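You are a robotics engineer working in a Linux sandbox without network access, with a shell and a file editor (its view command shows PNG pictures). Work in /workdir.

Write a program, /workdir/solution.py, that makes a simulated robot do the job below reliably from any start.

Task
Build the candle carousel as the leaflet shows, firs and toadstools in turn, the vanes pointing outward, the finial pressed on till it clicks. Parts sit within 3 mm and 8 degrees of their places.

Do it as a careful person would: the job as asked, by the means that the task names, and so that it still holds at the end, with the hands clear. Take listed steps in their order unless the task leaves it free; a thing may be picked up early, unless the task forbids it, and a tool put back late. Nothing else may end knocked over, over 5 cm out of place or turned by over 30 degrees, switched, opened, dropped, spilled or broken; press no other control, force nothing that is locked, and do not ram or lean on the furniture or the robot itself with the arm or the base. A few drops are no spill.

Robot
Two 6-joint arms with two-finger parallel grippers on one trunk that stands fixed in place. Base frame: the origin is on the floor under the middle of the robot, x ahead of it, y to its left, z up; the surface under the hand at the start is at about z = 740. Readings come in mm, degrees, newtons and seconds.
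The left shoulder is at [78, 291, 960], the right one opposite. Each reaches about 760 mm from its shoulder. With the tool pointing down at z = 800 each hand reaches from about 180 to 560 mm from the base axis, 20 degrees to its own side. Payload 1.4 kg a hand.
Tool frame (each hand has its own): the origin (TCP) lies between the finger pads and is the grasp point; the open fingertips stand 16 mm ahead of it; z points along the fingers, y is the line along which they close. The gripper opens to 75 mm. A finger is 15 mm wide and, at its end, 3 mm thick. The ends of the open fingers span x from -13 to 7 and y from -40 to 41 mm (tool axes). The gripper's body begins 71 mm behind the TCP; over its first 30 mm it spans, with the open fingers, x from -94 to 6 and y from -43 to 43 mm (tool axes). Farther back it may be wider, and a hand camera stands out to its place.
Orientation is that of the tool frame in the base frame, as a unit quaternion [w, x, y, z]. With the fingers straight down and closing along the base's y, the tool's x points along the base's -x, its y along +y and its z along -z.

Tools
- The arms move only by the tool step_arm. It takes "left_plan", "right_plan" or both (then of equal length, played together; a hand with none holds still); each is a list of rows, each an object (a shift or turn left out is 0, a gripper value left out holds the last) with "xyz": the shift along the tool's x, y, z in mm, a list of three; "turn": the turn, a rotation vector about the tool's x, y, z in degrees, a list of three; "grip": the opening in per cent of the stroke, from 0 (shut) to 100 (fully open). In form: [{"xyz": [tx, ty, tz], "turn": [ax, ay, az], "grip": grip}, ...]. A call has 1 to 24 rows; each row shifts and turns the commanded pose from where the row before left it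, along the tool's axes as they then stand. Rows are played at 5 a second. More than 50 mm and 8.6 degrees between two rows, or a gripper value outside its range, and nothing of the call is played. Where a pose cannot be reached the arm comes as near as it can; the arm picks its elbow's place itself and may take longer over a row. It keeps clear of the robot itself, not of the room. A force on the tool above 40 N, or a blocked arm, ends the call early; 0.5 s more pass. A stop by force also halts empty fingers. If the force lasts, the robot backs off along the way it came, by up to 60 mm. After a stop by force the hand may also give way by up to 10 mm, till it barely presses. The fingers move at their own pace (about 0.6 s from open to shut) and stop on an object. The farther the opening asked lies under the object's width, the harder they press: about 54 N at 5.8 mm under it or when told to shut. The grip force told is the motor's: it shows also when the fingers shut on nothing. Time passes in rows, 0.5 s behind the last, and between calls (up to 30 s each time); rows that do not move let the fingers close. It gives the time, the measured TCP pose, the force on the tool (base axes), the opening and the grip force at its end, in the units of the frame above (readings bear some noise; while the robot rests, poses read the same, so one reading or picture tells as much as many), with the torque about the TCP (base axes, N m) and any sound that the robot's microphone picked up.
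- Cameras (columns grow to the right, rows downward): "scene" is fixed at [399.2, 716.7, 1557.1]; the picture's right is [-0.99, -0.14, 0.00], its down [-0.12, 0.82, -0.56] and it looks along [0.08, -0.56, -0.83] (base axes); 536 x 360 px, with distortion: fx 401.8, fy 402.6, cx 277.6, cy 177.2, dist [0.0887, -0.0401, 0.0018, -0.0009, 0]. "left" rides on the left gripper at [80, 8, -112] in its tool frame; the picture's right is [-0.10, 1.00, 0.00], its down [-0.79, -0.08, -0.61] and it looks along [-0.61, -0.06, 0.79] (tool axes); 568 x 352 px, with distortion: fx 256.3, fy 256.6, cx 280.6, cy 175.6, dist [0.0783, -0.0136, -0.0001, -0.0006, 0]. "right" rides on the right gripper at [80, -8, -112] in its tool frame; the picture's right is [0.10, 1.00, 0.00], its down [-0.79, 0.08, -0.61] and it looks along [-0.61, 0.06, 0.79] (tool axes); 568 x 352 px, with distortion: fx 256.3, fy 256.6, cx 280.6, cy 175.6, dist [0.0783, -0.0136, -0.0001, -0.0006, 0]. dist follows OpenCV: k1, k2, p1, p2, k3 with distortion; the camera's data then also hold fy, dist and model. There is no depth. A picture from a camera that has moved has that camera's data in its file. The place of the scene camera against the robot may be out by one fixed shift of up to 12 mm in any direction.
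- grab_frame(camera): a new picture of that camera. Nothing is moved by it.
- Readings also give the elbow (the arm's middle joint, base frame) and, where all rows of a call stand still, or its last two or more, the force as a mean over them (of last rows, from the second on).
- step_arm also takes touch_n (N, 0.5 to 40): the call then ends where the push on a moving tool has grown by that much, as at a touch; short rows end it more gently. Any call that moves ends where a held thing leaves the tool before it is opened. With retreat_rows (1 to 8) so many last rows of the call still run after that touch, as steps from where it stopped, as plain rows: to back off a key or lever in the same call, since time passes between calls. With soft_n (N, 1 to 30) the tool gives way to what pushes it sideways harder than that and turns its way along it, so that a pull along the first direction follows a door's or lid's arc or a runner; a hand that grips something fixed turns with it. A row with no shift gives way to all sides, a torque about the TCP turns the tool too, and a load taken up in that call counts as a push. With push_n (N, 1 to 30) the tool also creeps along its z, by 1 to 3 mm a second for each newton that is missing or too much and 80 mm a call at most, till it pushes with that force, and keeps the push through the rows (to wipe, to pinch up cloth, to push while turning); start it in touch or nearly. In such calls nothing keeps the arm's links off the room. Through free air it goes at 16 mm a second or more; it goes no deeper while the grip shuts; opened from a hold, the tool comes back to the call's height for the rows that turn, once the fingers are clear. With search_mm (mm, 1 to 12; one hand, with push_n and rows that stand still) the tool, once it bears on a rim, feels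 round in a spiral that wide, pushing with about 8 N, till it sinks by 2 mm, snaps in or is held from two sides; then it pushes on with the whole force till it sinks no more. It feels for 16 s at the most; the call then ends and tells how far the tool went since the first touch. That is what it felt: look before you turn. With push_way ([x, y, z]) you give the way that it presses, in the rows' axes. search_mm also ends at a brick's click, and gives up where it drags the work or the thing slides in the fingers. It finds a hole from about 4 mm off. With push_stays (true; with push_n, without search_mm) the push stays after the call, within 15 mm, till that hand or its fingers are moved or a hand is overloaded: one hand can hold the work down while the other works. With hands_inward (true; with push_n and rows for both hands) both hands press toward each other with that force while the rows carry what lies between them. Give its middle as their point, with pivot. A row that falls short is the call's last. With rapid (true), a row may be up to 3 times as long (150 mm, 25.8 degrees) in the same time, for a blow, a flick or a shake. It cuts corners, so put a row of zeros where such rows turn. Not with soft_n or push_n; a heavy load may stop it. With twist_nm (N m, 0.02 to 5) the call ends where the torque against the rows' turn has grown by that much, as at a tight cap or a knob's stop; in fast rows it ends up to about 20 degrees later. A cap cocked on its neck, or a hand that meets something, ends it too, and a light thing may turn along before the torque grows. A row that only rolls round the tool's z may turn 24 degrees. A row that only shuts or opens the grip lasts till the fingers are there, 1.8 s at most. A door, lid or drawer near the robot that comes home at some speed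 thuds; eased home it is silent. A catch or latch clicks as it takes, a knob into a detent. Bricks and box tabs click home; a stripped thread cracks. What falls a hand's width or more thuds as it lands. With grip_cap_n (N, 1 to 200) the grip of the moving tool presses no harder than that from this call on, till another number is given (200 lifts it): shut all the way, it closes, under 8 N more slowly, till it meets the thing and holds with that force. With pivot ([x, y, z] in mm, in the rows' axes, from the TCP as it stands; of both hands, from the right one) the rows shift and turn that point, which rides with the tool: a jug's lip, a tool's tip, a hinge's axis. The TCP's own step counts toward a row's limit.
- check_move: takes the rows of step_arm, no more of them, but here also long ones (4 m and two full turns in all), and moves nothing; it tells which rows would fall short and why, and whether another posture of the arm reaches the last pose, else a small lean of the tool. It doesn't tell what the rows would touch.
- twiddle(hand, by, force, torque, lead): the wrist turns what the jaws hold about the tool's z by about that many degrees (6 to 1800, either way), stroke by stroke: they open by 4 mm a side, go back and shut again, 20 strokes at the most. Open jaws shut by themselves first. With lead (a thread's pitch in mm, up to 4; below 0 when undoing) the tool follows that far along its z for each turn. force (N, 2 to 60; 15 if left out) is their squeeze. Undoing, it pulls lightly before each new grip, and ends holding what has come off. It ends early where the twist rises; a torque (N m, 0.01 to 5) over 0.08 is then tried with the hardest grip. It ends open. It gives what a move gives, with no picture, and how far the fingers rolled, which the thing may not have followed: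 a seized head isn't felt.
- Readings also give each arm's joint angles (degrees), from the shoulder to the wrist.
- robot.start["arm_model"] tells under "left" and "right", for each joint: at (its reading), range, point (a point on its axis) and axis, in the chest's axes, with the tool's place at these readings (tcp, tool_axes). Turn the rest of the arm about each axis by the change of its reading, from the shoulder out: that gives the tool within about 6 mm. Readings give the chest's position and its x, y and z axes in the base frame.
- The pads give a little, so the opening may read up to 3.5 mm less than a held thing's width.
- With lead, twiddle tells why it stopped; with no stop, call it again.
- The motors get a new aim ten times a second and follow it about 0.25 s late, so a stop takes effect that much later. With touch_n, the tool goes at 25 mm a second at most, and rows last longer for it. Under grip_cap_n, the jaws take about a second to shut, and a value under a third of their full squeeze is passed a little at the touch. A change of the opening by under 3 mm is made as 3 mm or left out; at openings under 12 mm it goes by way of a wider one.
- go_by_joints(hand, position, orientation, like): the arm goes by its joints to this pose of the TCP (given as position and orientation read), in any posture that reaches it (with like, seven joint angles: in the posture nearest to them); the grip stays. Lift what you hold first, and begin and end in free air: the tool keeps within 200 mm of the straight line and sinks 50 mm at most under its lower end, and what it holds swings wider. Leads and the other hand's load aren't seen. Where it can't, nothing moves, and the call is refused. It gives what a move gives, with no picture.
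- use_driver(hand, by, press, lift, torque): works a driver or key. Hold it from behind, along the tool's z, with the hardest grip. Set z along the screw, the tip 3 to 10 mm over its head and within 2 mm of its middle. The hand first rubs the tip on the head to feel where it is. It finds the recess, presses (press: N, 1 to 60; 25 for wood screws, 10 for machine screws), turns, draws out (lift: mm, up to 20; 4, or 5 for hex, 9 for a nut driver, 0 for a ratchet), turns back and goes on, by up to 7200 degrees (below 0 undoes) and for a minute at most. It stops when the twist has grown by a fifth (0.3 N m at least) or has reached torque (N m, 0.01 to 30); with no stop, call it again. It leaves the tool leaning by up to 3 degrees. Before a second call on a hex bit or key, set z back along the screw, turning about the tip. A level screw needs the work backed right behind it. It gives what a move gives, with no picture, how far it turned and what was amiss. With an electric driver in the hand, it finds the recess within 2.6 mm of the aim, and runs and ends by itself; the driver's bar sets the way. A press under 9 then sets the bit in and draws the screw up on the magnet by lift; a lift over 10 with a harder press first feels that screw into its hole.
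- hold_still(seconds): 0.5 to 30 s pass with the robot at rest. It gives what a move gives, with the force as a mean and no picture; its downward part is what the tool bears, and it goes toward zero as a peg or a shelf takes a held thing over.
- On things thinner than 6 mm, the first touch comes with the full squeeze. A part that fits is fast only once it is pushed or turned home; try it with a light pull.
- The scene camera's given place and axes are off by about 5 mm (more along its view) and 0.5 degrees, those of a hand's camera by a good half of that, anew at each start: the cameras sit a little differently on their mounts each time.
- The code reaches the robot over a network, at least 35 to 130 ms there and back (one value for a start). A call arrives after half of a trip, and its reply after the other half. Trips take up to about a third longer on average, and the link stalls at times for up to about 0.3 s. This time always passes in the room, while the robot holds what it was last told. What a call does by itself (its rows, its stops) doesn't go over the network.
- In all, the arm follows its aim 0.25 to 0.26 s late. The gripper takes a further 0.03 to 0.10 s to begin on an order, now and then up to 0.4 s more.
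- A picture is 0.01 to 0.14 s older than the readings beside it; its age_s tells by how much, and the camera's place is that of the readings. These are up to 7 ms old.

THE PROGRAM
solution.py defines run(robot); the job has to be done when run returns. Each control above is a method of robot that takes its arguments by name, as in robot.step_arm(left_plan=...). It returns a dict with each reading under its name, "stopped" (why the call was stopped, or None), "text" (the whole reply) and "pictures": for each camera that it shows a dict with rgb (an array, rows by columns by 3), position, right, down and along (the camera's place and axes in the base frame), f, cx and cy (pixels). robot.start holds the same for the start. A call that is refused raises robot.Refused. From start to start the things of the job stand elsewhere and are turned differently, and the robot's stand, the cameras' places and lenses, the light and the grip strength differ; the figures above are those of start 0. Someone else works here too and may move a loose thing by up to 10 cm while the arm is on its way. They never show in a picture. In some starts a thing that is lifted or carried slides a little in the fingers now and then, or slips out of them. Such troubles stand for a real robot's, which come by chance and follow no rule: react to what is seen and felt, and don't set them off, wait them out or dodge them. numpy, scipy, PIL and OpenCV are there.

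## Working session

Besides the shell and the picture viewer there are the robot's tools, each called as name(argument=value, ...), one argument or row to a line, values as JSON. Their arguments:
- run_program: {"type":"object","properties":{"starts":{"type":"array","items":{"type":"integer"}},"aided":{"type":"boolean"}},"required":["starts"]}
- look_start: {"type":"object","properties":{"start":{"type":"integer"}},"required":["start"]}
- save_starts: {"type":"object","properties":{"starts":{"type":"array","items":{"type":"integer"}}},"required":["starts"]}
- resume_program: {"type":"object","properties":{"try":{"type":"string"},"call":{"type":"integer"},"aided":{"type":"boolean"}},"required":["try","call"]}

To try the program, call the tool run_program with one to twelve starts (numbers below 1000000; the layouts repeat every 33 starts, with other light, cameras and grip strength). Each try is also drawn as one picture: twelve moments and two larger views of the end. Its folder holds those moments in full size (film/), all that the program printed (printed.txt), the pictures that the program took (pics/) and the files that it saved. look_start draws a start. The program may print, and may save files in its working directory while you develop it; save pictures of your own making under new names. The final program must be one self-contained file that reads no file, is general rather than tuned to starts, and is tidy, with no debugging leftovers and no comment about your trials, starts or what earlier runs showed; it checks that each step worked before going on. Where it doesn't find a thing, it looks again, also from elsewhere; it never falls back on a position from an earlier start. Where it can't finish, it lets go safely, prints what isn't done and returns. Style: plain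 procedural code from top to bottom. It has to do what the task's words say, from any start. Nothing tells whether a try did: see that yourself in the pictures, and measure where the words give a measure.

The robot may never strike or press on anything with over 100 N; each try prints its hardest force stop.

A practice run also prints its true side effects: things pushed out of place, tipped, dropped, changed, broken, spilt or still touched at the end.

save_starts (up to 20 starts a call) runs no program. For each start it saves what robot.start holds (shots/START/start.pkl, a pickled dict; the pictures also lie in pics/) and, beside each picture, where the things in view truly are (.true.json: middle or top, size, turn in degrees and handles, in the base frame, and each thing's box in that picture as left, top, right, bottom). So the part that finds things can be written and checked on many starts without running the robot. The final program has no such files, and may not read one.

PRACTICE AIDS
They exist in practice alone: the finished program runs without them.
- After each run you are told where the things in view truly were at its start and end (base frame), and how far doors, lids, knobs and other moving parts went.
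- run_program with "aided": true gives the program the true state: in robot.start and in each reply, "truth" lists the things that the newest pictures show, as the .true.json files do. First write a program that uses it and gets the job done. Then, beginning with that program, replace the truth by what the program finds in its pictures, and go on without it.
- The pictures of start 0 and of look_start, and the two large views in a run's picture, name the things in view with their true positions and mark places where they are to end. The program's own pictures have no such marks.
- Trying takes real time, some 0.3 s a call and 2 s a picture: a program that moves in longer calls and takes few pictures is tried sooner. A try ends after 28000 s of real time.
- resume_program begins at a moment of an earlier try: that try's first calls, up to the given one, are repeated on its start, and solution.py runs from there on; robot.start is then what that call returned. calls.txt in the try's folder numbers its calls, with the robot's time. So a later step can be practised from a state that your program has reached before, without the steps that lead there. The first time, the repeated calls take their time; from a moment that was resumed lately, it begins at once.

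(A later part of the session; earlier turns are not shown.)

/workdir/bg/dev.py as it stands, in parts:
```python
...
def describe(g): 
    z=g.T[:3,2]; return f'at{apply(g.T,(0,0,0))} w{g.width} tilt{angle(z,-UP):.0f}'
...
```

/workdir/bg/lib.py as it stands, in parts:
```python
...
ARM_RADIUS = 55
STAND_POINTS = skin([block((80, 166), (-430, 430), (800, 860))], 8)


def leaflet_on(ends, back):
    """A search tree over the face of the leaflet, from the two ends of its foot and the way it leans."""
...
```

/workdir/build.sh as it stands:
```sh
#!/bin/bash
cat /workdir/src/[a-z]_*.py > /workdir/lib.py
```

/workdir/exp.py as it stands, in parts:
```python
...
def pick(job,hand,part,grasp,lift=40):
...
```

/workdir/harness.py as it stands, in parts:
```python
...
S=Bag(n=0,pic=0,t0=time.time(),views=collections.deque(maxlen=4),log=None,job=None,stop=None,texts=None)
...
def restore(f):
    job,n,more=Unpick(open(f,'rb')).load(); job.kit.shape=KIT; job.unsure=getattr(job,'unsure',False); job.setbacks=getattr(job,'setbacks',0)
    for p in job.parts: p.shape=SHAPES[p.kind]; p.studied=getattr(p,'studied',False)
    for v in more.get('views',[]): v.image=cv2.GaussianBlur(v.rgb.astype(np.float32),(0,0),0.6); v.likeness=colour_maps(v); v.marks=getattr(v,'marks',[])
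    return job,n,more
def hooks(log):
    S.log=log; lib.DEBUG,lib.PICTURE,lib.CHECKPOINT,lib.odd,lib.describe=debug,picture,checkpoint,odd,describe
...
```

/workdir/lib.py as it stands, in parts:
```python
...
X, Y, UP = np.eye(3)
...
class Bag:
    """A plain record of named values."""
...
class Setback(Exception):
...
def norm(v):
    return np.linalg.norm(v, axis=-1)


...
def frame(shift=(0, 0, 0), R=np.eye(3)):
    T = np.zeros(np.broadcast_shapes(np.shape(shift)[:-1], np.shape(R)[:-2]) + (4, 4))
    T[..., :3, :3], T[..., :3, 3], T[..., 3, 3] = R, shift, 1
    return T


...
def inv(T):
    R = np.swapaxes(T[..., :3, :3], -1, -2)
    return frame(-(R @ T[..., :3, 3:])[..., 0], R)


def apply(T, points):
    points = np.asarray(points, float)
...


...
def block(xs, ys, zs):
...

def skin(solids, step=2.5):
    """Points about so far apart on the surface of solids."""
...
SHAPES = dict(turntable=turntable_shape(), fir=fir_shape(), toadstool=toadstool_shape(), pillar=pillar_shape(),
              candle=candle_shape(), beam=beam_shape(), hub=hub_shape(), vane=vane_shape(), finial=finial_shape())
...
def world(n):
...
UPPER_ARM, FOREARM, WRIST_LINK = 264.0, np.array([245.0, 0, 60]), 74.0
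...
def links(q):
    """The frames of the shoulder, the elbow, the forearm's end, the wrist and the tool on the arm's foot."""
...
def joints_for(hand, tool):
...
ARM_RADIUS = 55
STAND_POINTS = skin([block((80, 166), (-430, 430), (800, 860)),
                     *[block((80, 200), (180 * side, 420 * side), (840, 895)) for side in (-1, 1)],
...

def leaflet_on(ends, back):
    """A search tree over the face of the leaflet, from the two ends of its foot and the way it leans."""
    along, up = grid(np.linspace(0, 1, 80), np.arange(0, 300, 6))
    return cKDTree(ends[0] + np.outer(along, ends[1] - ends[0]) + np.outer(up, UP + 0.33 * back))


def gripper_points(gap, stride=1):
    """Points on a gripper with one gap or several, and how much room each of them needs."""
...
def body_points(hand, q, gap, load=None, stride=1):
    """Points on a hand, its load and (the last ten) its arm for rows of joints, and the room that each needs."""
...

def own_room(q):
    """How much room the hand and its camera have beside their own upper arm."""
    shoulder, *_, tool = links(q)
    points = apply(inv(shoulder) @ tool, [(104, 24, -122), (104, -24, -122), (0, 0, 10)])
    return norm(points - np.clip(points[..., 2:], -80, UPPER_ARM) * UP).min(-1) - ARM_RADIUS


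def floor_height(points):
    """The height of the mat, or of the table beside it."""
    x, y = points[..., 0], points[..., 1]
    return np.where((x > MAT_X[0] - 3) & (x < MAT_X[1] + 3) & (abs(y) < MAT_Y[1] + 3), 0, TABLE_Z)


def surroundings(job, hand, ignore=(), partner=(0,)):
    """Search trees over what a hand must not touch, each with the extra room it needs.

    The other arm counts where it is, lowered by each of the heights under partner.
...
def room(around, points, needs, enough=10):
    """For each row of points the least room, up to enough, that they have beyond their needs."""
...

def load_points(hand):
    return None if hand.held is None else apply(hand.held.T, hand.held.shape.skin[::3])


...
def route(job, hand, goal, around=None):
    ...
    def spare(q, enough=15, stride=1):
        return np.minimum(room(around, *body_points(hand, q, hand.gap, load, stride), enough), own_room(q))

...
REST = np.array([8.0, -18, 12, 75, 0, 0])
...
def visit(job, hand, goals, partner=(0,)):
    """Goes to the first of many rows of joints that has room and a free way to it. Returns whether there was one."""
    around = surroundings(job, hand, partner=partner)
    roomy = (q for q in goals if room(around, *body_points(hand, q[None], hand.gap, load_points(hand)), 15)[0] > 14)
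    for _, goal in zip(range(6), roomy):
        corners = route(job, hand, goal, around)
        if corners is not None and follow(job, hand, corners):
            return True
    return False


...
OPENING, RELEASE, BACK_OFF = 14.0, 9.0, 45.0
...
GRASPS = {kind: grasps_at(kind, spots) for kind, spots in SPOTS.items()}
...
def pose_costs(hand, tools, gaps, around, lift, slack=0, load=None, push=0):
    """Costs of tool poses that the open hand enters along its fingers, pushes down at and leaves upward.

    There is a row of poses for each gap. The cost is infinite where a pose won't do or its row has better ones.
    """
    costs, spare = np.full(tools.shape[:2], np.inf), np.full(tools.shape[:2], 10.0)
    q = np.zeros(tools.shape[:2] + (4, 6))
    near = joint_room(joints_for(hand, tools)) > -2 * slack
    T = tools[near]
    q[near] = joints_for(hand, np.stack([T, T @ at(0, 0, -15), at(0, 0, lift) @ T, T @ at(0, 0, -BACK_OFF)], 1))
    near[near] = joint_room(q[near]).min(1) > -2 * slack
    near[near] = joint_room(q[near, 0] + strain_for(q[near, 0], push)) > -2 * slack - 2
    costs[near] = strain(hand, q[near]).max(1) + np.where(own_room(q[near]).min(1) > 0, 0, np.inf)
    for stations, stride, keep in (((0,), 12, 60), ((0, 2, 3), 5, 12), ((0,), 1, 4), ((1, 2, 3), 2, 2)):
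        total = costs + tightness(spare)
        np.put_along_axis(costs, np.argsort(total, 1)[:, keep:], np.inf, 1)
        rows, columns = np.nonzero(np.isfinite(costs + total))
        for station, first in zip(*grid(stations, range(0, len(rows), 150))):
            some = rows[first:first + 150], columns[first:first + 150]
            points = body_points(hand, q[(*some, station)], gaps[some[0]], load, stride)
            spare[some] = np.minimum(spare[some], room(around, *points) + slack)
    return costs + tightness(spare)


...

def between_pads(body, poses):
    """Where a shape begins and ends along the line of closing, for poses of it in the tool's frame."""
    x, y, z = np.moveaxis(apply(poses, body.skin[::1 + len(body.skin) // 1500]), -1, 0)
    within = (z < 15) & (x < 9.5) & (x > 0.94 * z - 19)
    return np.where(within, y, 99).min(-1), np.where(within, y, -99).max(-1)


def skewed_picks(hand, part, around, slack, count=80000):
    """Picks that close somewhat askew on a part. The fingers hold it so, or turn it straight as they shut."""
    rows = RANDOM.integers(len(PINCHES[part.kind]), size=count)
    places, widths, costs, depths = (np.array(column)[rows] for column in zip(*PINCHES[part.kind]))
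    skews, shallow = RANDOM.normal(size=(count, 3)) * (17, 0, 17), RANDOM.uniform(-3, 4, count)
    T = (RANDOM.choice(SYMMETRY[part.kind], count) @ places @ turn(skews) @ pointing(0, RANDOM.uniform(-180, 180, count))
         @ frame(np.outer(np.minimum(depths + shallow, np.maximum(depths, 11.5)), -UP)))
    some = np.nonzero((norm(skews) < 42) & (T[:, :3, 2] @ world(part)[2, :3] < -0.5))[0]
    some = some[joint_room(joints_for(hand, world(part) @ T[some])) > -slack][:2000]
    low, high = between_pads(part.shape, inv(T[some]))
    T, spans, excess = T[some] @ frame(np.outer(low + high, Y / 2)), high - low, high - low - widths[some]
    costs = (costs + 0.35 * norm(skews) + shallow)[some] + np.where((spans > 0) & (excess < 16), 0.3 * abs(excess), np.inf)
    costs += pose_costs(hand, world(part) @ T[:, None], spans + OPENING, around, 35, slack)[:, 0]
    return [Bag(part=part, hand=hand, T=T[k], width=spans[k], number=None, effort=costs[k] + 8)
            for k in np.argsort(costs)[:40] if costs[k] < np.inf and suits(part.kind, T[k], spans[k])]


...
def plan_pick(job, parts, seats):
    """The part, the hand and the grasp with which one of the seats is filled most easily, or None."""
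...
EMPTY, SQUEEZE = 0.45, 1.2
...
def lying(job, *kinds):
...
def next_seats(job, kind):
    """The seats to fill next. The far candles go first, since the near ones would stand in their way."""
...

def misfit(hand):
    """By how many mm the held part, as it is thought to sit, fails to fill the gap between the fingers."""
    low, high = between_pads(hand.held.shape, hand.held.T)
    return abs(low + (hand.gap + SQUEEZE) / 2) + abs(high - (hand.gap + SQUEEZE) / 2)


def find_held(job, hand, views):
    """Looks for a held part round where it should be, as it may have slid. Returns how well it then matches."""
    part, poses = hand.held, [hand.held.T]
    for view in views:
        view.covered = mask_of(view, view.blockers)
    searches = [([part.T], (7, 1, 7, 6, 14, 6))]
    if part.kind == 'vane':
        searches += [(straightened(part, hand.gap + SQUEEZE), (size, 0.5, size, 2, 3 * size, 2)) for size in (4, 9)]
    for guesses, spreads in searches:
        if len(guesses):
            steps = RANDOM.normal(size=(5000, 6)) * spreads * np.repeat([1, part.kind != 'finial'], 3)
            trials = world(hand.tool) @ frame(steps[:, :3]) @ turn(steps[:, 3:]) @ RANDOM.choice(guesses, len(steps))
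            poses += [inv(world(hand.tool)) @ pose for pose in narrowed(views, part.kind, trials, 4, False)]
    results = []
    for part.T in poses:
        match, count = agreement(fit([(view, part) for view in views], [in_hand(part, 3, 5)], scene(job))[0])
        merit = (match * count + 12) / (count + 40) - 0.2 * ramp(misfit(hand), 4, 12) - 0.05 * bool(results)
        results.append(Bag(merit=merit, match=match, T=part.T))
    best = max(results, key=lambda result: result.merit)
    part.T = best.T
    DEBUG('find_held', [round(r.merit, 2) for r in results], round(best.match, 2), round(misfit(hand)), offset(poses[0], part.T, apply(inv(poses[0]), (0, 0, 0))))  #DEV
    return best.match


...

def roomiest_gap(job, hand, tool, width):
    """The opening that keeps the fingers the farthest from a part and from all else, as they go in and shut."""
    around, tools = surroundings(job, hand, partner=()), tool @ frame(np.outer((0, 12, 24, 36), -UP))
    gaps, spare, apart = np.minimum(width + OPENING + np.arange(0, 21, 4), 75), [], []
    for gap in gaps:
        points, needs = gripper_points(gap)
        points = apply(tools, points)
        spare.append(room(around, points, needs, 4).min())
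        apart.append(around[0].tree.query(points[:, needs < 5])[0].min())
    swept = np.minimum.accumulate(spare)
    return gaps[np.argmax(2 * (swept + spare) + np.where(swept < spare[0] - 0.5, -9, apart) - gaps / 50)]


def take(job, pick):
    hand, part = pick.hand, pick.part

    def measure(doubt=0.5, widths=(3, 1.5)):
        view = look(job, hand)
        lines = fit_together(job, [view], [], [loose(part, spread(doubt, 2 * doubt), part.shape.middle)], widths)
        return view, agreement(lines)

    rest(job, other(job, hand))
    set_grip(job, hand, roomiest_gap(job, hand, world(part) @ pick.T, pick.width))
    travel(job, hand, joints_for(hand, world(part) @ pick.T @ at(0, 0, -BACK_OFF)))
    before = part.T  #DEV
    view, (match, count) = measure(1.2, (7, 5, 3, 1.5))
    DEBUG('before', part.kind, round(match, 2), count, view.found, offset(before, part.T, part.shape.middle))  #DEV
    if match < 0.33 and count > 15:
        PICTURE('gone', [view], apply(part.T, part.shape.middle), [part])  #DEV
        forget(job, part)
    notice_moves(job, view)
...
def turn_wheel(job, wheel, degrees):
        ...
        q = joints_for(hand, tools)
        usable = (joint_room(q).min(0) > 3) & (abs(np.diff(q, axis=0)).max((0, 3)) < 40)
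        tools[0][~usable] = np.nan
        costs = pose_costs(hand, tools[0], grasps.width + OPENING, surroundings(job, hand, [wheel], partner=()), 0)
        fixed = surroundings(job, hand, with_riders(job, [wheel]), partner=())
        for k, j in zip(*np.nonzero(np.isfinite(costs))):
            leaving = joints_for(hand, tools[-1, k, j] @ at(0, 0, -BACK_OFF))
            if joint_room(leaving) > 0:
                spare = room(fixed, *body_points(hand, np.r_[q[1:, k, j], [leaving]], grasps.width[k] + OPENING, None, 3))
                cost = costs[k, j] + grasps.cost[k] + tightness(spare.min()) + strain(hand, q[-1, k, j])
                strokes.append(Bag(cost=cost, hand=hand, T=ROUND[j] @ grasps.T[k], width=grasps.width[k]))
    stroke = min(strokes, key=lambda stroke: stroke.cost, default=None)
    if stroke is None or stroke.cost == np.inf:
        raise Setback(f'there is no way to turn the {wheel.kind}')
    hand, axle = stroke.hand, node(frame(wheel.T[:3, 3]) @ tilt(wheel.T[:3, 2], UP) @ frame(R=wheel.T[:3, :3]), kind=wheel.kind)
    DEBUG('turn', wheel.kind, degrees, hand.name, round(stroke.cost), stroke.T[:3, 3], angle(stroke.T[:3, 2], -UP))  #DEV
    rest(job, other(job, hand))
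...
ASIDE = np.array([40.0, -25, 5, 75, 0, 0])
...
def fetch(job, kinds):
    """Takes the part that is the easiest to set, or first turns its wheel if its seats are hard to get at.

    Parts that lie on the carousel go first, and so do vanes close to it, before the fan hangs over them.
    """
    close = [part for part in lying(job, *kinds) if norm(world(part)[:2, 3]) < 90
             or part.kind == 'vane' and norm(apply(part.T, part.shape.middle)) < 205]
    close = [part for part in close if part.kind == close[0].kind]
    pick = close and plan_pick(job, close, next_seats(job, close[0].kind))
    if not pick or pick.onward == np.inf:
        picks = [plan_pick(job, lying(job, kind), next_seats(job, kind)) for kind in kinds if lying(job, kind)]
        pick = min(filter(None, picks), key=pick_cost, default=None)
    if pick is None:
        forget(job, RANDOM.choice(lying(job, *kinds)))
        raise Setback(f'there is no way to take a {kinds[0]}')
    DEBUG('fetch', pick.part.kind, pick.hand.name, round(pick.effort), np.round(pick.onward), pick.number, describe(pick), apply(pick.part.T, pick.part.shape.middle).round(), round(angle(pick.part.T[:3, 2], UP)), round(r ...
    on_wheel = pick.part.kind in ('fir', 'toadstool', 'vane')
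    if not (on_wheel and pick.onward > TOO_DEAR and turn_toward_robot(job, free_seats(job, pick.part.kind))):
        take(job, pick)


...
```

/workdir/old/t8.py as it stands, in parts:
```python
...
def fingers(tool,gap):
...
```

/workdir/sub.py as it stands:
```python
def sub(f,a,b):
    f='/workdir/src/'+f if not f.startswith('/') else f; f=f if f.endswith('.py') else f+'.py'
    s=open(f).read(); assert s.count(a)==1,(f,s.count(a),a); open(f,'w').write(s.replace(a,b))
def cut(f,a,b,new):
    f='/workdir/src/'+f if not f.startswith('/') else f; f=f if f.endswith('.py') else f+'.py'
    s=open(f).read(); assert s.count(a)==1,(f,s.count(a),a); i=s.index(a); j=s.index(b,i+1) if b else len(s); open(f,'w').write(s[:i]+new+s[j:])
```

```bash
cd /workdir && grep -n "own_room\|body_points" src/*.py | cut -c1-170; cat > e.py <<'E'
from sub import *
cut('e_move',"STAND_POINTS =","def leaflet_on(","STAND_POINTS = skin([block((80, 166), (-430, 430), (800, 860))], 8)\n\n\n")
cut('e_move','def own_room(','def floor_height(','''def own_room(q):
    """How much room the hand and its camera have beside their own upper arm and its foot."""
    shoulder, *_, tool = links(q)
    points = apply(inv(shoulder) @ tool, [(104, 24, -122), (104, -24, -122), (0, 0, 10)])
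    beside_arm = norm(points - np.clip(points[..., 2:], -80, UPPER_ARM) * UP) - ARM_RADIUS
    points = apply(tool, block((72, 104), (-24, 24), -122))
    return np.minimum(beside_arm.min(-1), norm(points - np.clip(points[..., 2:], -100, 30) * UP).min(-1) - 66)


def stand_room(q, gap, stride):
    """How much room the hand has before the stand as the robot reckons it, which goes by the read joints."""
    x, _, z = np.moveaxis(apply(links(q)[-1], gripper_points(gap, stride)[0]), -1, 0)
    return np.hypot(np.maximum(x - 106, 0), np.maximum(abs(z + 130) - 30, 0)).min(-1) - 6


''')
sub('e_move',"def load_points(",'''def room_at(hand, around, q, gap, load=None, stride=1, enough=10):
    """The least room that an arm has, for each row of its joints."""
    return np.min([room(around, *body_points(hand, q, gap, load, stride), enough), own_room(q),
                   stand_room(q, gap, stride)], 0)


def load_points(''')
sub('e_move',"        return np.minimum(room(around, *body_points(hand, q, hand.gap, load, stride), enough), own_room(q))",
"        return room_at(hand, around, q, hand.gap, load, stride, enough)")
sub('e_move',"if room(around, *body_points(hand, q[None], hand.gap, load_points(hand)), 15)[0] > 14)","if room_at(hand, around, q[None], hand.gap, load_points(hand), 1, 15)[0] > 14)")
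sub('h_plan',"""            points = body_points(hand, q[(*some, station)], gaps[some[0]], load, stride)
            spare[some] = np.minimum(spare[some], room(around, *points) + slack)
""","""            here = room_at(hand, around, q[(*some, station)], gaps[some[0]], load, stride)
            spare[some] = np.minimum(spare[some], here + slack)
""")
sub('h_plan'," + np.where(own_room(q[near]).min(1) > 0, 0, np.inf)","")
sub('j_steps',"""room(fixed, *body_points(hand, np.r_[q[1:, k, j], [leaving]], grasps.width[k] + OPENING, None, 3))""","""room_at(hand, fixed, np.r_[q[1:, k, j], [leaving]], grasps.width[k] + OPENING, None, 3)""")
cut('h_plan','def between_pads(','def skewed_picks(','''def between_pads(points, margin):
    """Which points in the tool's frame lie between the fingers, with the fingers' outline grown by a margin."""
    x, _, z = np.moveaxis(points, -1, 0)
    return (z < 13.5 + margin) & (x < 8 + margin) & (x > 0.94 * z - 17.5 - margin) & (z > -40 - 10 * margin)


def span(body, poses, margin=1.5):
    """Where a shape begins and ends along the line of closing, for poses of it in the tool's frame."""
    points = apply(poses, body.skin[::1 + len(body.skin) // 1500])
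    within = between_pads(points, margin)
    return np.where(within, points[..., 1], 99).min(-1), np.where(within, points[..., 1], -99).max(-1)


''')
sub('h_plan',"low, high = between_pads(part.shape, inv(T[some]))","low, high = span(part.shape, inv(T[some]))")
cut('i_track','def misfit(','def find_held(','''def misfit(hand):
    """By how many mm the held part, as it is thought to sit, is too thin or too thick for the gap between the fingers."""
    outer, inner = (np.multiply(span(hand.held.shape, hand.held.T, margin), (-1, 1)) for margin in (1.5, -3.5))
    return abs(np.clip((hand.gap + SQUEEZE) / 2, inner, outer) - (hand.gap + SQUEEZE) / 2).sum()


''')
cut('j_steps','def roomiest_gap(','def take(','''def roomiest_gap(job, pick):
    """The opening that keeps the fingers the farthest from all things on their way in, with nothing else between them."""
    tool, around = world(pick.part) @ pick.T, surroundings(job, pick.hand, partner=())
    others = apply(inv(tool), surroundings(job, pick.hand, [pick.part], partner=())[0].tree.data)
    widest = 2 * abs(others[between_pads(others, 0), 1]).min(initial=37.5)

    def merit(gap):
        points, needs = gripper_points(gap)
        points = apply(tool @ frame(np.outer((0, 12, 24, 36), -UP)), points)
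        return 4 * room(around, points, needs, 4).min() + around[0].tree.query(points[:, needs < 5])[0].min() - gap / 50

    return max(np.minimum(pick.width + OPENING + np.arange(0, 21, 4), max(widest, pick.width + OPENING)), key=merit)


''')
sub('j_steps',"roomiest_gap(job, hand, world(part) @ pick.T, pick.width)","roomiest_gap(job, pick)")
sub('k_run',"roomiest_gap(job, pick.hand, pick.part.T @ pick.T, pick.width)","roomiest_gap(job, pick)")
E
python3 e.py && ./build.sh && export OMP_NUM_THREADS=1 && cat > t.py <<'E'
from harness import *
hooks(sys.stdout)
for kind,G in GRASPS.items():
    m=np.array([misfit(Bag(held=Bag(shape=SHAPES[kind],T=inv(T)),gap=w-SQUEEZE)) for T,w in zip(G.T,G.width)])
    print(kind,len(m),np.percentile(m,[50,90,100]).round(1),[(describe(Bag(T=G.T[k],width=G.width[k])),m[k].round()) for k in np.argsort(-m)[:2] if m[k]>4])
job,_,_=restore('runs/027_start102/ck1075.pkl'); print(misfit(job.hands[0]))
job,_,_=restore('runs/027_start102/ck1284.pkl'); S.job=job
for k in range(3):
    t=time.time(); pk=plan_pick(job,lying(job,'vane'),next_seats(job,'vane')); print(pk.hand.name,round(pk.effort),describe(pk),roomiest_gap(job,pk)-pk.width,time.time()-t)
job,_,_=restore('runs/027_start101/ck0914.pkl'); S.job=job
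pk=plan_pick(job,lying(job,'finial'),next_seats(job,'finial')); print(pk.hand.name,round(pk.effort),pk.onward,describe(pk),joints_for(pk.hand,world(pk.part)@pk.T),apply(inv(job.stand.T),(world(pk.part)@pk.T)[:3,3]))
print([own_room(q) for q in (REST,ASIDE)],stand_room(np.array([REST,ASIDE]),75.,1))
E
python3 t.py
```

```text
src/e_move.py:30:def body_points(hand, q, gap, load=None, stride=1):
src/e_move.py:40:def own_room(q):
src/e_move.py:64:        points = body_points(second, second.q[None], second.gap)[0] - np.outer(partner, UP)[:, None]
src/e_move.py:215:        return np.minimum(room(around, *body_points(hand, q, hand.gap, load, stride), enough), own_room(q))
src/e_move.py:246:    roomy = (q for q in goals if room(around, *body_points(hand, q[None], hand.gap, load_points(hand)), 15)[0] > 14)
src/f_look.py:162:    good[good] = own_room(q[good]) > 15
src/h_plan.py:99:    costs[near] = strain(hand, q[near]).max(1) + np.where(own_room(q[near]).min(1) > 0, 0, np.inf)
src/h_plan.py:106:            points = body_points(hand, q[(*some, station)], gaps[some[0]], load, stride)
src/h_plan.py:163:    a, b = (body_points(hand, joints[best], 0, None, 12) for hand, joints in zip((giver, taker), q))
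src/j_steps.py:386:                spare = room(fixed, *body_points(hand, np.r_[q[1:, k, j], [leaving]], grasps.width[k] + OPENING, None, 3))
turntable 35 [0.1 0.2 0.2] []
fir 131 [0.  0.  9.5] [('at[-11.    0.   10.5] w11.6 tilt90', np.float64(10.0)), ('at[-7.52  0.    7.76] w11.6 tilt110', np.float64(10.0))]
toadstool 111 [0.  0.  0.1] []
pillar 98 [0. 0. 0.] []
candle 174 [0.  0.1 0.1] []
beam 232 [0. 0. 0.] []
hub 63 [0.  0.2 0.2] []
vane 480 [ 0.1  0.1 73.8] [('at[0.   9.4  9.42] w5.9 tilt70', np.float64(74.0)), ('at[-0.   -9.4   2.58] w5.9 tilt110', np.float64(66.0))]
finial 72 [0.6 0.6 0.6] []
0.0
left 46 at[ 1.53 -0.72 -5.38] w7.796522773735457 tilt172 14.0 2.8199515342712402
left 39 at[ 2.72 -1.26 -3.23] w7.399556696106087 tilt162 14.000000000000002 2.8862855434417725Traceback (most recent call last):
  File "/workdir/t.py", line 9, in <module>
    t=time.time(); pk=plan_pick(job,lying(job,'vane'),next_seats(job,'vane')); print(pk.hand.name,round(pk.effort),describe(pk),roomiest_gap(job,pk)-pk.width,time.time()-t)
                                                                                     ^^^^^^^
AttributeError: 'NoneType' object has no attribute 'hand'
```

```bash
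cd /workdir; ls; wc -l src/*.py; cat t.py; cat solution.py
```

```text
__pycache__
ba.py
ba27.pkl
bg
build.sh
cal27.pkl
cal27.py
cams10.pkl
cams27.pkl
cams27b.pkl
ck16.pkl
crop.py
cs.py
dev.py
ds
ds.py
e.py
e1.py
e2.py
e3.py
e4.py
e5.py
ex.py
exp.py
geo.json
geo0.json
harness.py
kin.py
lg.py
lib.py
ll.sh
mk.py
mont.py
o1.txt
o2.txt
old
pics
pp.sh
runs
shots
sm.sh
solution.py
src
start0
sub.py
t.py
t10.py
t11.py
t12.py
t13.py
t2.py
t3.py
t4.py
t5.py
t6.py
t7.py
t8.py
t9.py
td.py
tk.py
tp.py
tr.py
tr2.py
tv.py
tv2.py
v
vane_views.pkl
vis.py
   233 src/a_base.py
   120 src/b_models.py
   184 src/c_vision.py
   107 src/d_arm.py
   332 src/e_move.py
   236 src/f_look.py
   364 src/g_find.py
   286 src/h_plan.py
   291 src/i_track.py
   419 src/j_steps.py
   145 src/k_run.py
  2717 total
from harness import *
hooks(sys.stdout)
for kind,G in GRASPS.items():
    m=np.array([misfit(Bag(held=Bag(shape=SHAPES[kind],T=inv(T)),gap=w-SQUEEZE)) for T,w in zip(G.T,G.width)])
    print(kind,len(m),np.percentile(m,[50,90,100]).round(1),[(describe(Bag(T=G.T[k],width=G.width[k])),m[k].round()) for k in np.argsort(-m)[:2] if m[k]>4])
job,_,_=restore('runs/027_start102/ck1075.pkl'); print(misfit(job.hands[0]))
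job,_,_=restore('runs/027_start102/ck1284.pkl'); S.job=job
for k in range(3):
    t=time.time(); pk=plan_pick(job,lying(job,'vane'),next_seats(job,'vane')); print(pk.hand.name,round(pk.effort),describe(pk),roomiest_gap(job,pk)-pk.width,time.time()-t)
job,_,_=restore('runs/027_start101/ck0914.pkl'); S.job=job
pk=plan_pick(job,lying(job,'finial'),next_seats(job,'finial')); print(pk.hand.name,round(pk.effort),pk.onward,describe(pk),joints_for(pk.hand,world(pk.part)@pk.T),apply(inv(job.stand.T),(world(pk.part)@pk.T)[:3,3]))
print([own_room(q) for q in (REST,ASIDE)],stand_room(np.array([REST,ASIDE]),75.,1))
import sys; sys.path.insert(0,'/workdir')
import harness
def run(robot): harness.main(robot)
```

```bash
cd /workdir; cat src/i_track.py
```

```text
# ---------------------------------------------------------------- following the parts with the cameras
# Each kind has seats on the kit or on a carrier. The depth is how far a part goes down from its first touch.

def seats_on(carrier, poses, depth):
    return Bag(carrier=carrier, poses=poses, depth=depth)


FIGURE_SEATS = seats_on('turntable', frame(ring(33, 4, 26.3)), 7.5)
SEATS = dict(turntable=seats_on(None, [at(0, 0, 7.8)], 21.8), fir=FIGURE_SEATS, toadstool=FIGURE_SEATS,
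             pillar=seats_on(None, [T @ at(0, 0, 4.7) for T in PILLAR_HOLES], 13),
             candle=seats_on(None, frame(CUPS + BASE_TOP * UP), 12),
             beam=seats_on(None, [at(0, 0, 112.4) @ spin(90)], 45.4),
             hub=seats_on(None, [at(0, 0, 137.8)], 20),
             vane=seats_on('hub', spin(np.arange(0, 360, 60)) @ at(28, 0, 10.6), 11.4),
             finial=seats_on('hub', [at(0, 0, 39.8)], 8.2))
GUIDES = dict(fir=['turntable'], toadstool=['turntable'], beam=['turntable', 'pillar'], hub=['turntable'],
              vane=['hub'], finial=['hub'])
WHEELS = dict(turntable=90, hub=60)
SEEN = 0.42
EMPTY, SQUEEZE = 0.45, 1.2


def seated(job, *kinds):
    return [part for part in job.parts if part.kind in kinds and part.seat is not None]


def lying(job, *kinds):
    return [part for part in job.parts if part.kind in kinds and part.seat is None and part.parent is None]


def free_seats(job, kind):
    """The empty seats for a kind. Firs and toadstools take theirs in turn."""
    row = SEATS[kind]
    taken = {part.seat.number: part.kind for part in seated(job, *SEATS) if SEATS[part.kind] is row}
    carrier = seated(job, row.carrier)[0] if row.carrier else None
    return [node(T, carrier, depth=row.depth, number=k) for k, T in enumerate(row.poses) if k not in taken
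            and (row is not FIGURE_SEATS or all((j - k) % 2 == (name != kind) for j, name in taken.items()))]


def next_seats(job, kind):
    """The seats to fill next. The far candles go first, since the near ones would stand in their way."""
    seats = free_seats(job, kind)
    return [seat for seat in seats if kind == 'candle' and seat.T[0, 3] > 0] or seats


def swaying(part):
    """Lets a fit move a seated part as far as it has play on its seat."""
    if part.kind in WHEELS:
        return loose(part, spread(1, (2, 2, 8)))
    unknown = loose(part, spread(0.5, (2, 2, 4)), SEATS[part.kind].depth * UP * (part.kind != 'beam'))
    unknown.prior = part.seat.T
    return unknown


def with_riders(job, parts):
    return [*parts, *[rider for part in parts for rider in riders(job, part)]]


def fit_together(job, views, parts, unknowns=(), widths=(4, 2, 1.2)):
    """Fits the cameras, the seated parts and the parts that the unknowns free to the views. Returns the contours."""
    bodies = [*parts, *[unknown.node for unknown in unknowns]]
    lines = fit([(view, body) for view in views for body in (*bodies, *view.marks)],
                [*[loose(view.tool, view.doubt) for view in views], *map(swaying, parts), *unknowns], scene(job), widths)[0]
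    for view in views:
        if view.tool is view.hand.tool:
            view.hand.fix = inv(modelled_pose(view.hand, view.hand.q, view.hand.errors)) @ view.tool.T
    return lines


def spin_match(job, views, wheel, degrees):
    """How well a wheel's holes, and the parts on it, match the views when it is turned about so far. Also its pose."""
    bodies = [body for body in with_riders(job, [wheel]) if body.kind != 'finial']
    poses, wheel.T = [body.T for body in bodies], wheel.T @ spin(degrees)
    free = [loose(wheel, spread(0.5, (1, 1, 3))), *map(swaying, bodies[1:])] if bodies[1:] else []
    lines = fit([(view, body) for view in views for body in bodies], free, scene(job), (3, 2) if free else (2,))[0]
    matches = [np.concatenate([[]] + [line.match[(line.left == DARK) | (body is not wheel)]
                                      for line in lines if line.body is body]) for body in bodies]
    result = np.mean([(match.sum() + 3) / (len(match) + 10) for match in matches]), wheel.T
    for body, pose in zip(bodies, poses):
        body.T = pose
    return result


def find_spin(job, views, wheel):
    """Turns the turntable or the hub until its holes, and the parts on it, lie on those in the views."""
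    carried = [rider for rider in riders(job, wheel) if rider.kind != 'finial']
    turns = np.arange(-WHEELS[wheel.kind] / 2, WHEELS[wheel.kind] / 2, 3)
    results = [spin_match(job, views, wheel, 0)]
    if carried and results[0][0] > 0.5:
        turns = []
    elif carried:
        for view in views:
            view.covered = mask_of(view, view.blockers + [hand.held for hand in job.hands if hand.held])
        turns = np.arange(-180, 180, 1.5)
        scores = sum(rate(views, part.shape, wheel.T @ spin(turns) @ part.T, 60) for part in carried)
        peaks = scores == np.max([np.roll(scores, k) for k in range(-8, 9)], 0)
        turns = turns[peaks][np.argsort(-scores[peaks])[:4]]
    results += [spin_match(job, views, wheel, degrees) for degrees in turns]
    turns = np.r_[0, turns]
    best = np.argmax([match for match, _ in results] - 0.05 * ramp(abs(turns), 0, 20))
    DEBUG('spin', wheel.kind, turns[best], str(np.sort([r[0] for r in results])[-4:].round(2)), round(results[0][0], 2), quiet=not best and results[0][0] > .5)  #DEV
    if results[best][0] > 0.33:
        wheel.T = results[best][1]


def follow_wheels(job, views, parts):
    for wheel in parts:
        if wheel.kind in WHEELS:
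            find_spin(job, views, wheel)


def find_seated(job, views):
    """Finds the parts that were given up for lost but sit on a seat."""
    for kind, row in SEATS.items():
        for seat in free_seats(job, kind) if row.carrier is None or seated(job, row.carrier) else []:
            part = new_part(kind, world(seat))
            near = views_of(job, views, apply(part.T, MARKS[kind].point), 6) if missing(job, kind) else []
            if len(near) > 1 and refine(job, part, near, spread(1, 2), (3, 1.5)) > SURE:
                part.T, part.parent, part.seat = inv(world(seat) @ inv(seat.T)) @ part.T, seat.parent, seat
                if is_home(part):
                    job.parts.append(part)
                    follow_wheels(job, near[:3], [part])


def in_hand(part, shift, degrees):
    """Lets a fit move a held part, mostly as it can slide and turn between the pads."""
    doubt = spread(shift * np.array([1, 0.5, 1]), degrees * np.array([0.6, 1, 0.6]), world(part.parent))
    return loose(part, doubt, apply(inv(part.T), (0, 0, 0)))


def straightened(part, width):
    """The poses that a held part would have if the fingers had turned it straight, to about a width."""
    spots = part.T @ np.array([pinch[0] for pinch in PINCHES[part.kind]])
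    fitting = np.array([abs(pinch[1] - width) < 2.5 for pinch in PINCHES[part.kind]])
    spots = spots[angle(spots[:, :3, 1], Y) < (np.where(fitting, 115, 0) if fitting.any() else 55)]
    turns = at(0, 0, 8) @ tilt(spots[:, :3, 1], Y) @ at(0, 0, -8)
    return frame(-Y * (turns @ spots)[:, :3, 3]) @ turns @ part.T


def misfit(hand):
    """By how many mm the held part, as it is thought to sit, is too thin or too thick for the gap between the fingers."""
    outer, inner = (np.multiply(span(hand.held.shape, hand.held.T, margin), (-1, 1)) for margin in (1.5, -3.5))
    return abs(np.clip((hand.gap + SQUEEZE) / 2, inner, outer) - (hand.gap + SQUEEZE) / 2).sum()


def find_held(job, hand, views):
    """Looks for a held part round where it should be, as it may have slid. Returns how well it then matches."""
    part, poses = hand.held, [hand.held.T]
    for view in views:
        view.covered = mask_of(view, view.blockers)
    searches = [([part.T], (7, 1, 7, 6, 14, 6))]
    if part.kind == 'vane':
        searches += [(straightened(part, hand.gap + SQUEEZE), (size, 0.5, size, 2, 3 * size, 2)) for size in (4, 9)]
    for guesses, spreads in searches:
        if len(guesses):
            steps = RANDOM.normal(size=(5000, 6)) * spreads * np.repeat([1, part.kind != 'finial'], 3)
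            trials = world(hand.tool) @ frame(steps[:, :3]) @ turn(steps[:, 3:]) @ RANDOM.choice(guesses, len(steps))
            poses += [inv(world(hand.tool)) @ pose for pose in narrowed(views, part.kind, trials, 4, False)]
    results = []
    for part.T in poses:
        match, count = agreement(fit([(view, part) for view in views], [in_hand(part, 3, 5)], scene(job))[0])
        merit = (match * count + 12) / (count + 40) - 0.2 * ramp(misfit(hand), 4, 12) - 0.05 * bool(results)
        results.append(Bag(merit=merit, match=match, T=part.T))
    best = max(results, key=lambda result: result.merit)
    part.T = best.T
    DEBUG('find_held', [round(r.merit, 2) for r in results], round(best.match, 2), round(misfit(hand)), offset(poses[0], part.T, apply(inv(poses[0]), (0, 0, 0))))  #DEV
    return best.match


def check_hold(job, hand, views, guides=(), doubt=(1.5, 3)):
    """Fits the held part, and the seated ones that it goes on, to the views. Gives it up if it isn't there."""
    part, before = hand.held, hand.held.T
    lines = fit_together(job, views, with_riders(job, guides), [in_hand(part, *doubt)])
    match, count = agreement(lines, part)
    DEBUG('hold', part.kind, [round(agreement([l for l in lines if l.view is v], part)[0], 2) for v in views], count, hand.gap, round(misfit(hand)), offset(before, part.T, apply(inv(before), (0, 0, 0))), quiet=doubt[0] < 1 and match > .6)  #DEV
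    worst = min([line.match.mean() for line in lines if line.body is part and len(line.match) > 20], default=1)
    if hand.gap > EMPTY and (worst < 0.45 or abs(hand.gap + SQUEEZE - hand.width) > 2 or misfit(hand) > 10):
        part.T = before
        match, hand.width = find_held(job, hand, views), hand.gap + SQUEEZE
    if hand.gap < EMPTY:
        PICTURE('lost', views, apply(world(hand.tool), (0, 0, 0)), [part])  #DEV
        forget(job, part)
        raise Setback(f'the {part.kind} is not in the {hand.name} hand')
    return (match if count > 20 else 0.7) - 0.2 * (part.kind == 'vane' and misfit(hand) > 10)


def both_views(job):
    return [look(job, hand) for hand in job.hands]


def watch(job, hand, target, descent, anew):
    """Brings a hand's camera to where it sees a target across the other camera's line of sight, and looks.

    It looks along the holder's line of closing if it can, leaves the holder room to come down and, when it looks
    anew, does so from another side.
    """
    holder = other(job, hand)
    poses, tool = view_poses(hand, target, 190, 340), tool_pose(holder)
    theirs, ours = (unit(target - apply(tool_pose(h), h.mount[:3, 3])) for h in (holder, hand))
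    cost = (60 * abs(poses.ways @ theirs) - 15 * abs(poses.ways @ tool[:3, 1]) + 0.2 * poses.distance + 20 * poses.across
            + 0.5 * abs(angle(poses.ways, -UP) - 60) + 25 * poses.base_hidden + strain(hand, poses.q)
            + 60 * anew * ramp(-angle(poses.ways, ours), -45, -15))
    points = target + np.r_[ring(5, 4, -5), ring(5, 4, 15)]
    view = go_and_look(job, hand, poses, cost, points, [holder.held], (0, descent / 2, descent))
    if view is None and job.setbacks < 3 and not anew:
        raise Setback(f'the {hand.name} camera cannot see the place of the {holder.held.kind}')
    return view or look(job, hand)


def notice_moves(job, view):
    """Forgets the loose parts that aren't where a view should plainly show them."""
    for part in lying(job, *SHAPES):
        if norm(apply(part.T, part.shape.middle) - eye(view)) < 380:
            trial = new_part(part.kind, part.T)
            others = [body for body in scene(job) if body is not part]
            match, count = agreement(fit([(view, trial)], [loose(trial, spread(1.5, 2))], [*others, trial], (3, 1.5))[0])
            if count > 30 and match < 0.45:  #DEV
                DEBUG('weak', part.kind, round(match, 2), count)  #DEV
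            if count > 30 and match < 0.25:
                PICTURE('moved', [view], apply(part.T, part.shape.middle), [part])  #DEV
                forget(job, part)


def see_hole(view, finial):
    """Turns the finial's pose to its hole, if a view shows that: a dark spot in an evenly lit flat."""
    centre, ways = apply(world(finial), BALL * UP), unit(RANDOM.normal(size=(12000, 3)))
    ways = ways[angle(ways, eye(view) - centre) < 55]
    poses = frame(centre) @ tilt(-world(finial)[:3, 2], ways) @ frame(R=world(finial)[:3, :3]) @ at(0, 0, -BALL)
    red = sample(view.image, pixels(view, apply(poses, np.r_[ring(1.3, 6), ring(4.8, 12)])))[..., 0] + 8
    flat = np.sort(red[:, 6:])
    scores = in_sight(eye(view), poses[:, :3, 3], view.blockers[:3]) * flat[:, 1] ** 2 / flat[:, -2] / red[:, :6].max(1)
    DEBUG('hole', scores.max().round(2), angle(ways[scores.argmax()], -world(finial)[:3, 2]).round(), angle(ways[scores.argmax()], eye(view) - centre).round())  #DEV
    if scores.max() > 1.45:
        set_world(finial, poses[scores.argmax()])
        finial.hole_seen = True


def meet_views(job, hand, views):
    """Fits a held part to views in the free air, where each arm's place is found from the other one's fingers."""
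    for view in views:
        view.doubt = view.doubt + spread(3, 0.4) * (view.hand is not hand)
        view.marks = view.blockers[3:5]
        for finger in view.marks:
            finger.doubt = 1.2
    fit_together(job, views, [], [in_hand(hand.held, 0.5, 1)], (12, 8, 5, 3))
    return check_hold(job, hand, views)


def show(job, hand, sides, point):
    """Holds a part out with one of some sides of the hand toward the other camera. Returns both views, if any."""
    viewer, q = other(job, hand), joints_for(hand, hand.meetings)
    toward = unit((-0.2, viewer.side, 0.6))
    costs = np.min([angle(hand.meetings[:, :3, :3] @ side, toward) for side in sides], 0) + 2 * strain(hand, q)
    rest(job, viewer)
    visit(job, hand, q[np.argsort(costs)[:200]])
    centre, way = apply(world(hand.held), point), max(sides @ world(hand.tool)[:3, :3].T, key=toward.dot)
    poses = view_poses(viewer, centre, 170, 240)
    cost = angle(poses.ways, -way) + 0.2 * poses.distance + 20 * poses.across
    view = go_and_look(job, viewer, poses, cost, centre + ring(4, 4) + 30 * way, [hand.held])
    return [] if view is None else [look(job, hand), view]


def study_hold(job, hand):
    """Finds how a part sits in a hand by showing it to the other camera. Returns how well it then matches."""
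    part = hand.held
    views = show(job, hand, unit([(0, 1, 0.25), (0, -1, 0.25)]), part.shape.middle) or [look(job, hand)]
    meet_views(job, hand, views)
    find_held(job, hand, views)
    part.studied, match = True, check_hold(job, hand, views)
    PICTURE('study', views, apply(world(part), part.shape.middle), [part, *views[-1].marks], 70)  #DEV
    return match


def find_hole(job, hand):
    """Shows the finial to the other camera from several sides until its hole is seen."""
    finial = hand.held
    sides = unit([-finial.T[:3, 2], (0, 0, 1), (1, 0, 0.3), (-1, 0, 0.3), (0, 1, 0.8), (0, -1, 0.8)])
    for k, side in enumerate(sides):
        views = [look(job, hand)]
        see_hole(views[0], finial)
        if not finial.hole_seen and not (k and angle(side, sides[0]) < 30):
            views = show(job, hand, side[None], BALL * UP)
            if views:
                meet_views(job, hand, views)
                see_hole(views[1], finial)
                PICTURE('hole', views, apply(world(finial), BALL * UP), [finial], 20)  #DEV
        if finial.hole_seen:
            fit_together(job, views, [], [loose(finial, spread(0.5, 5), BALL * UP)], (2, 1.2))
            return
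```

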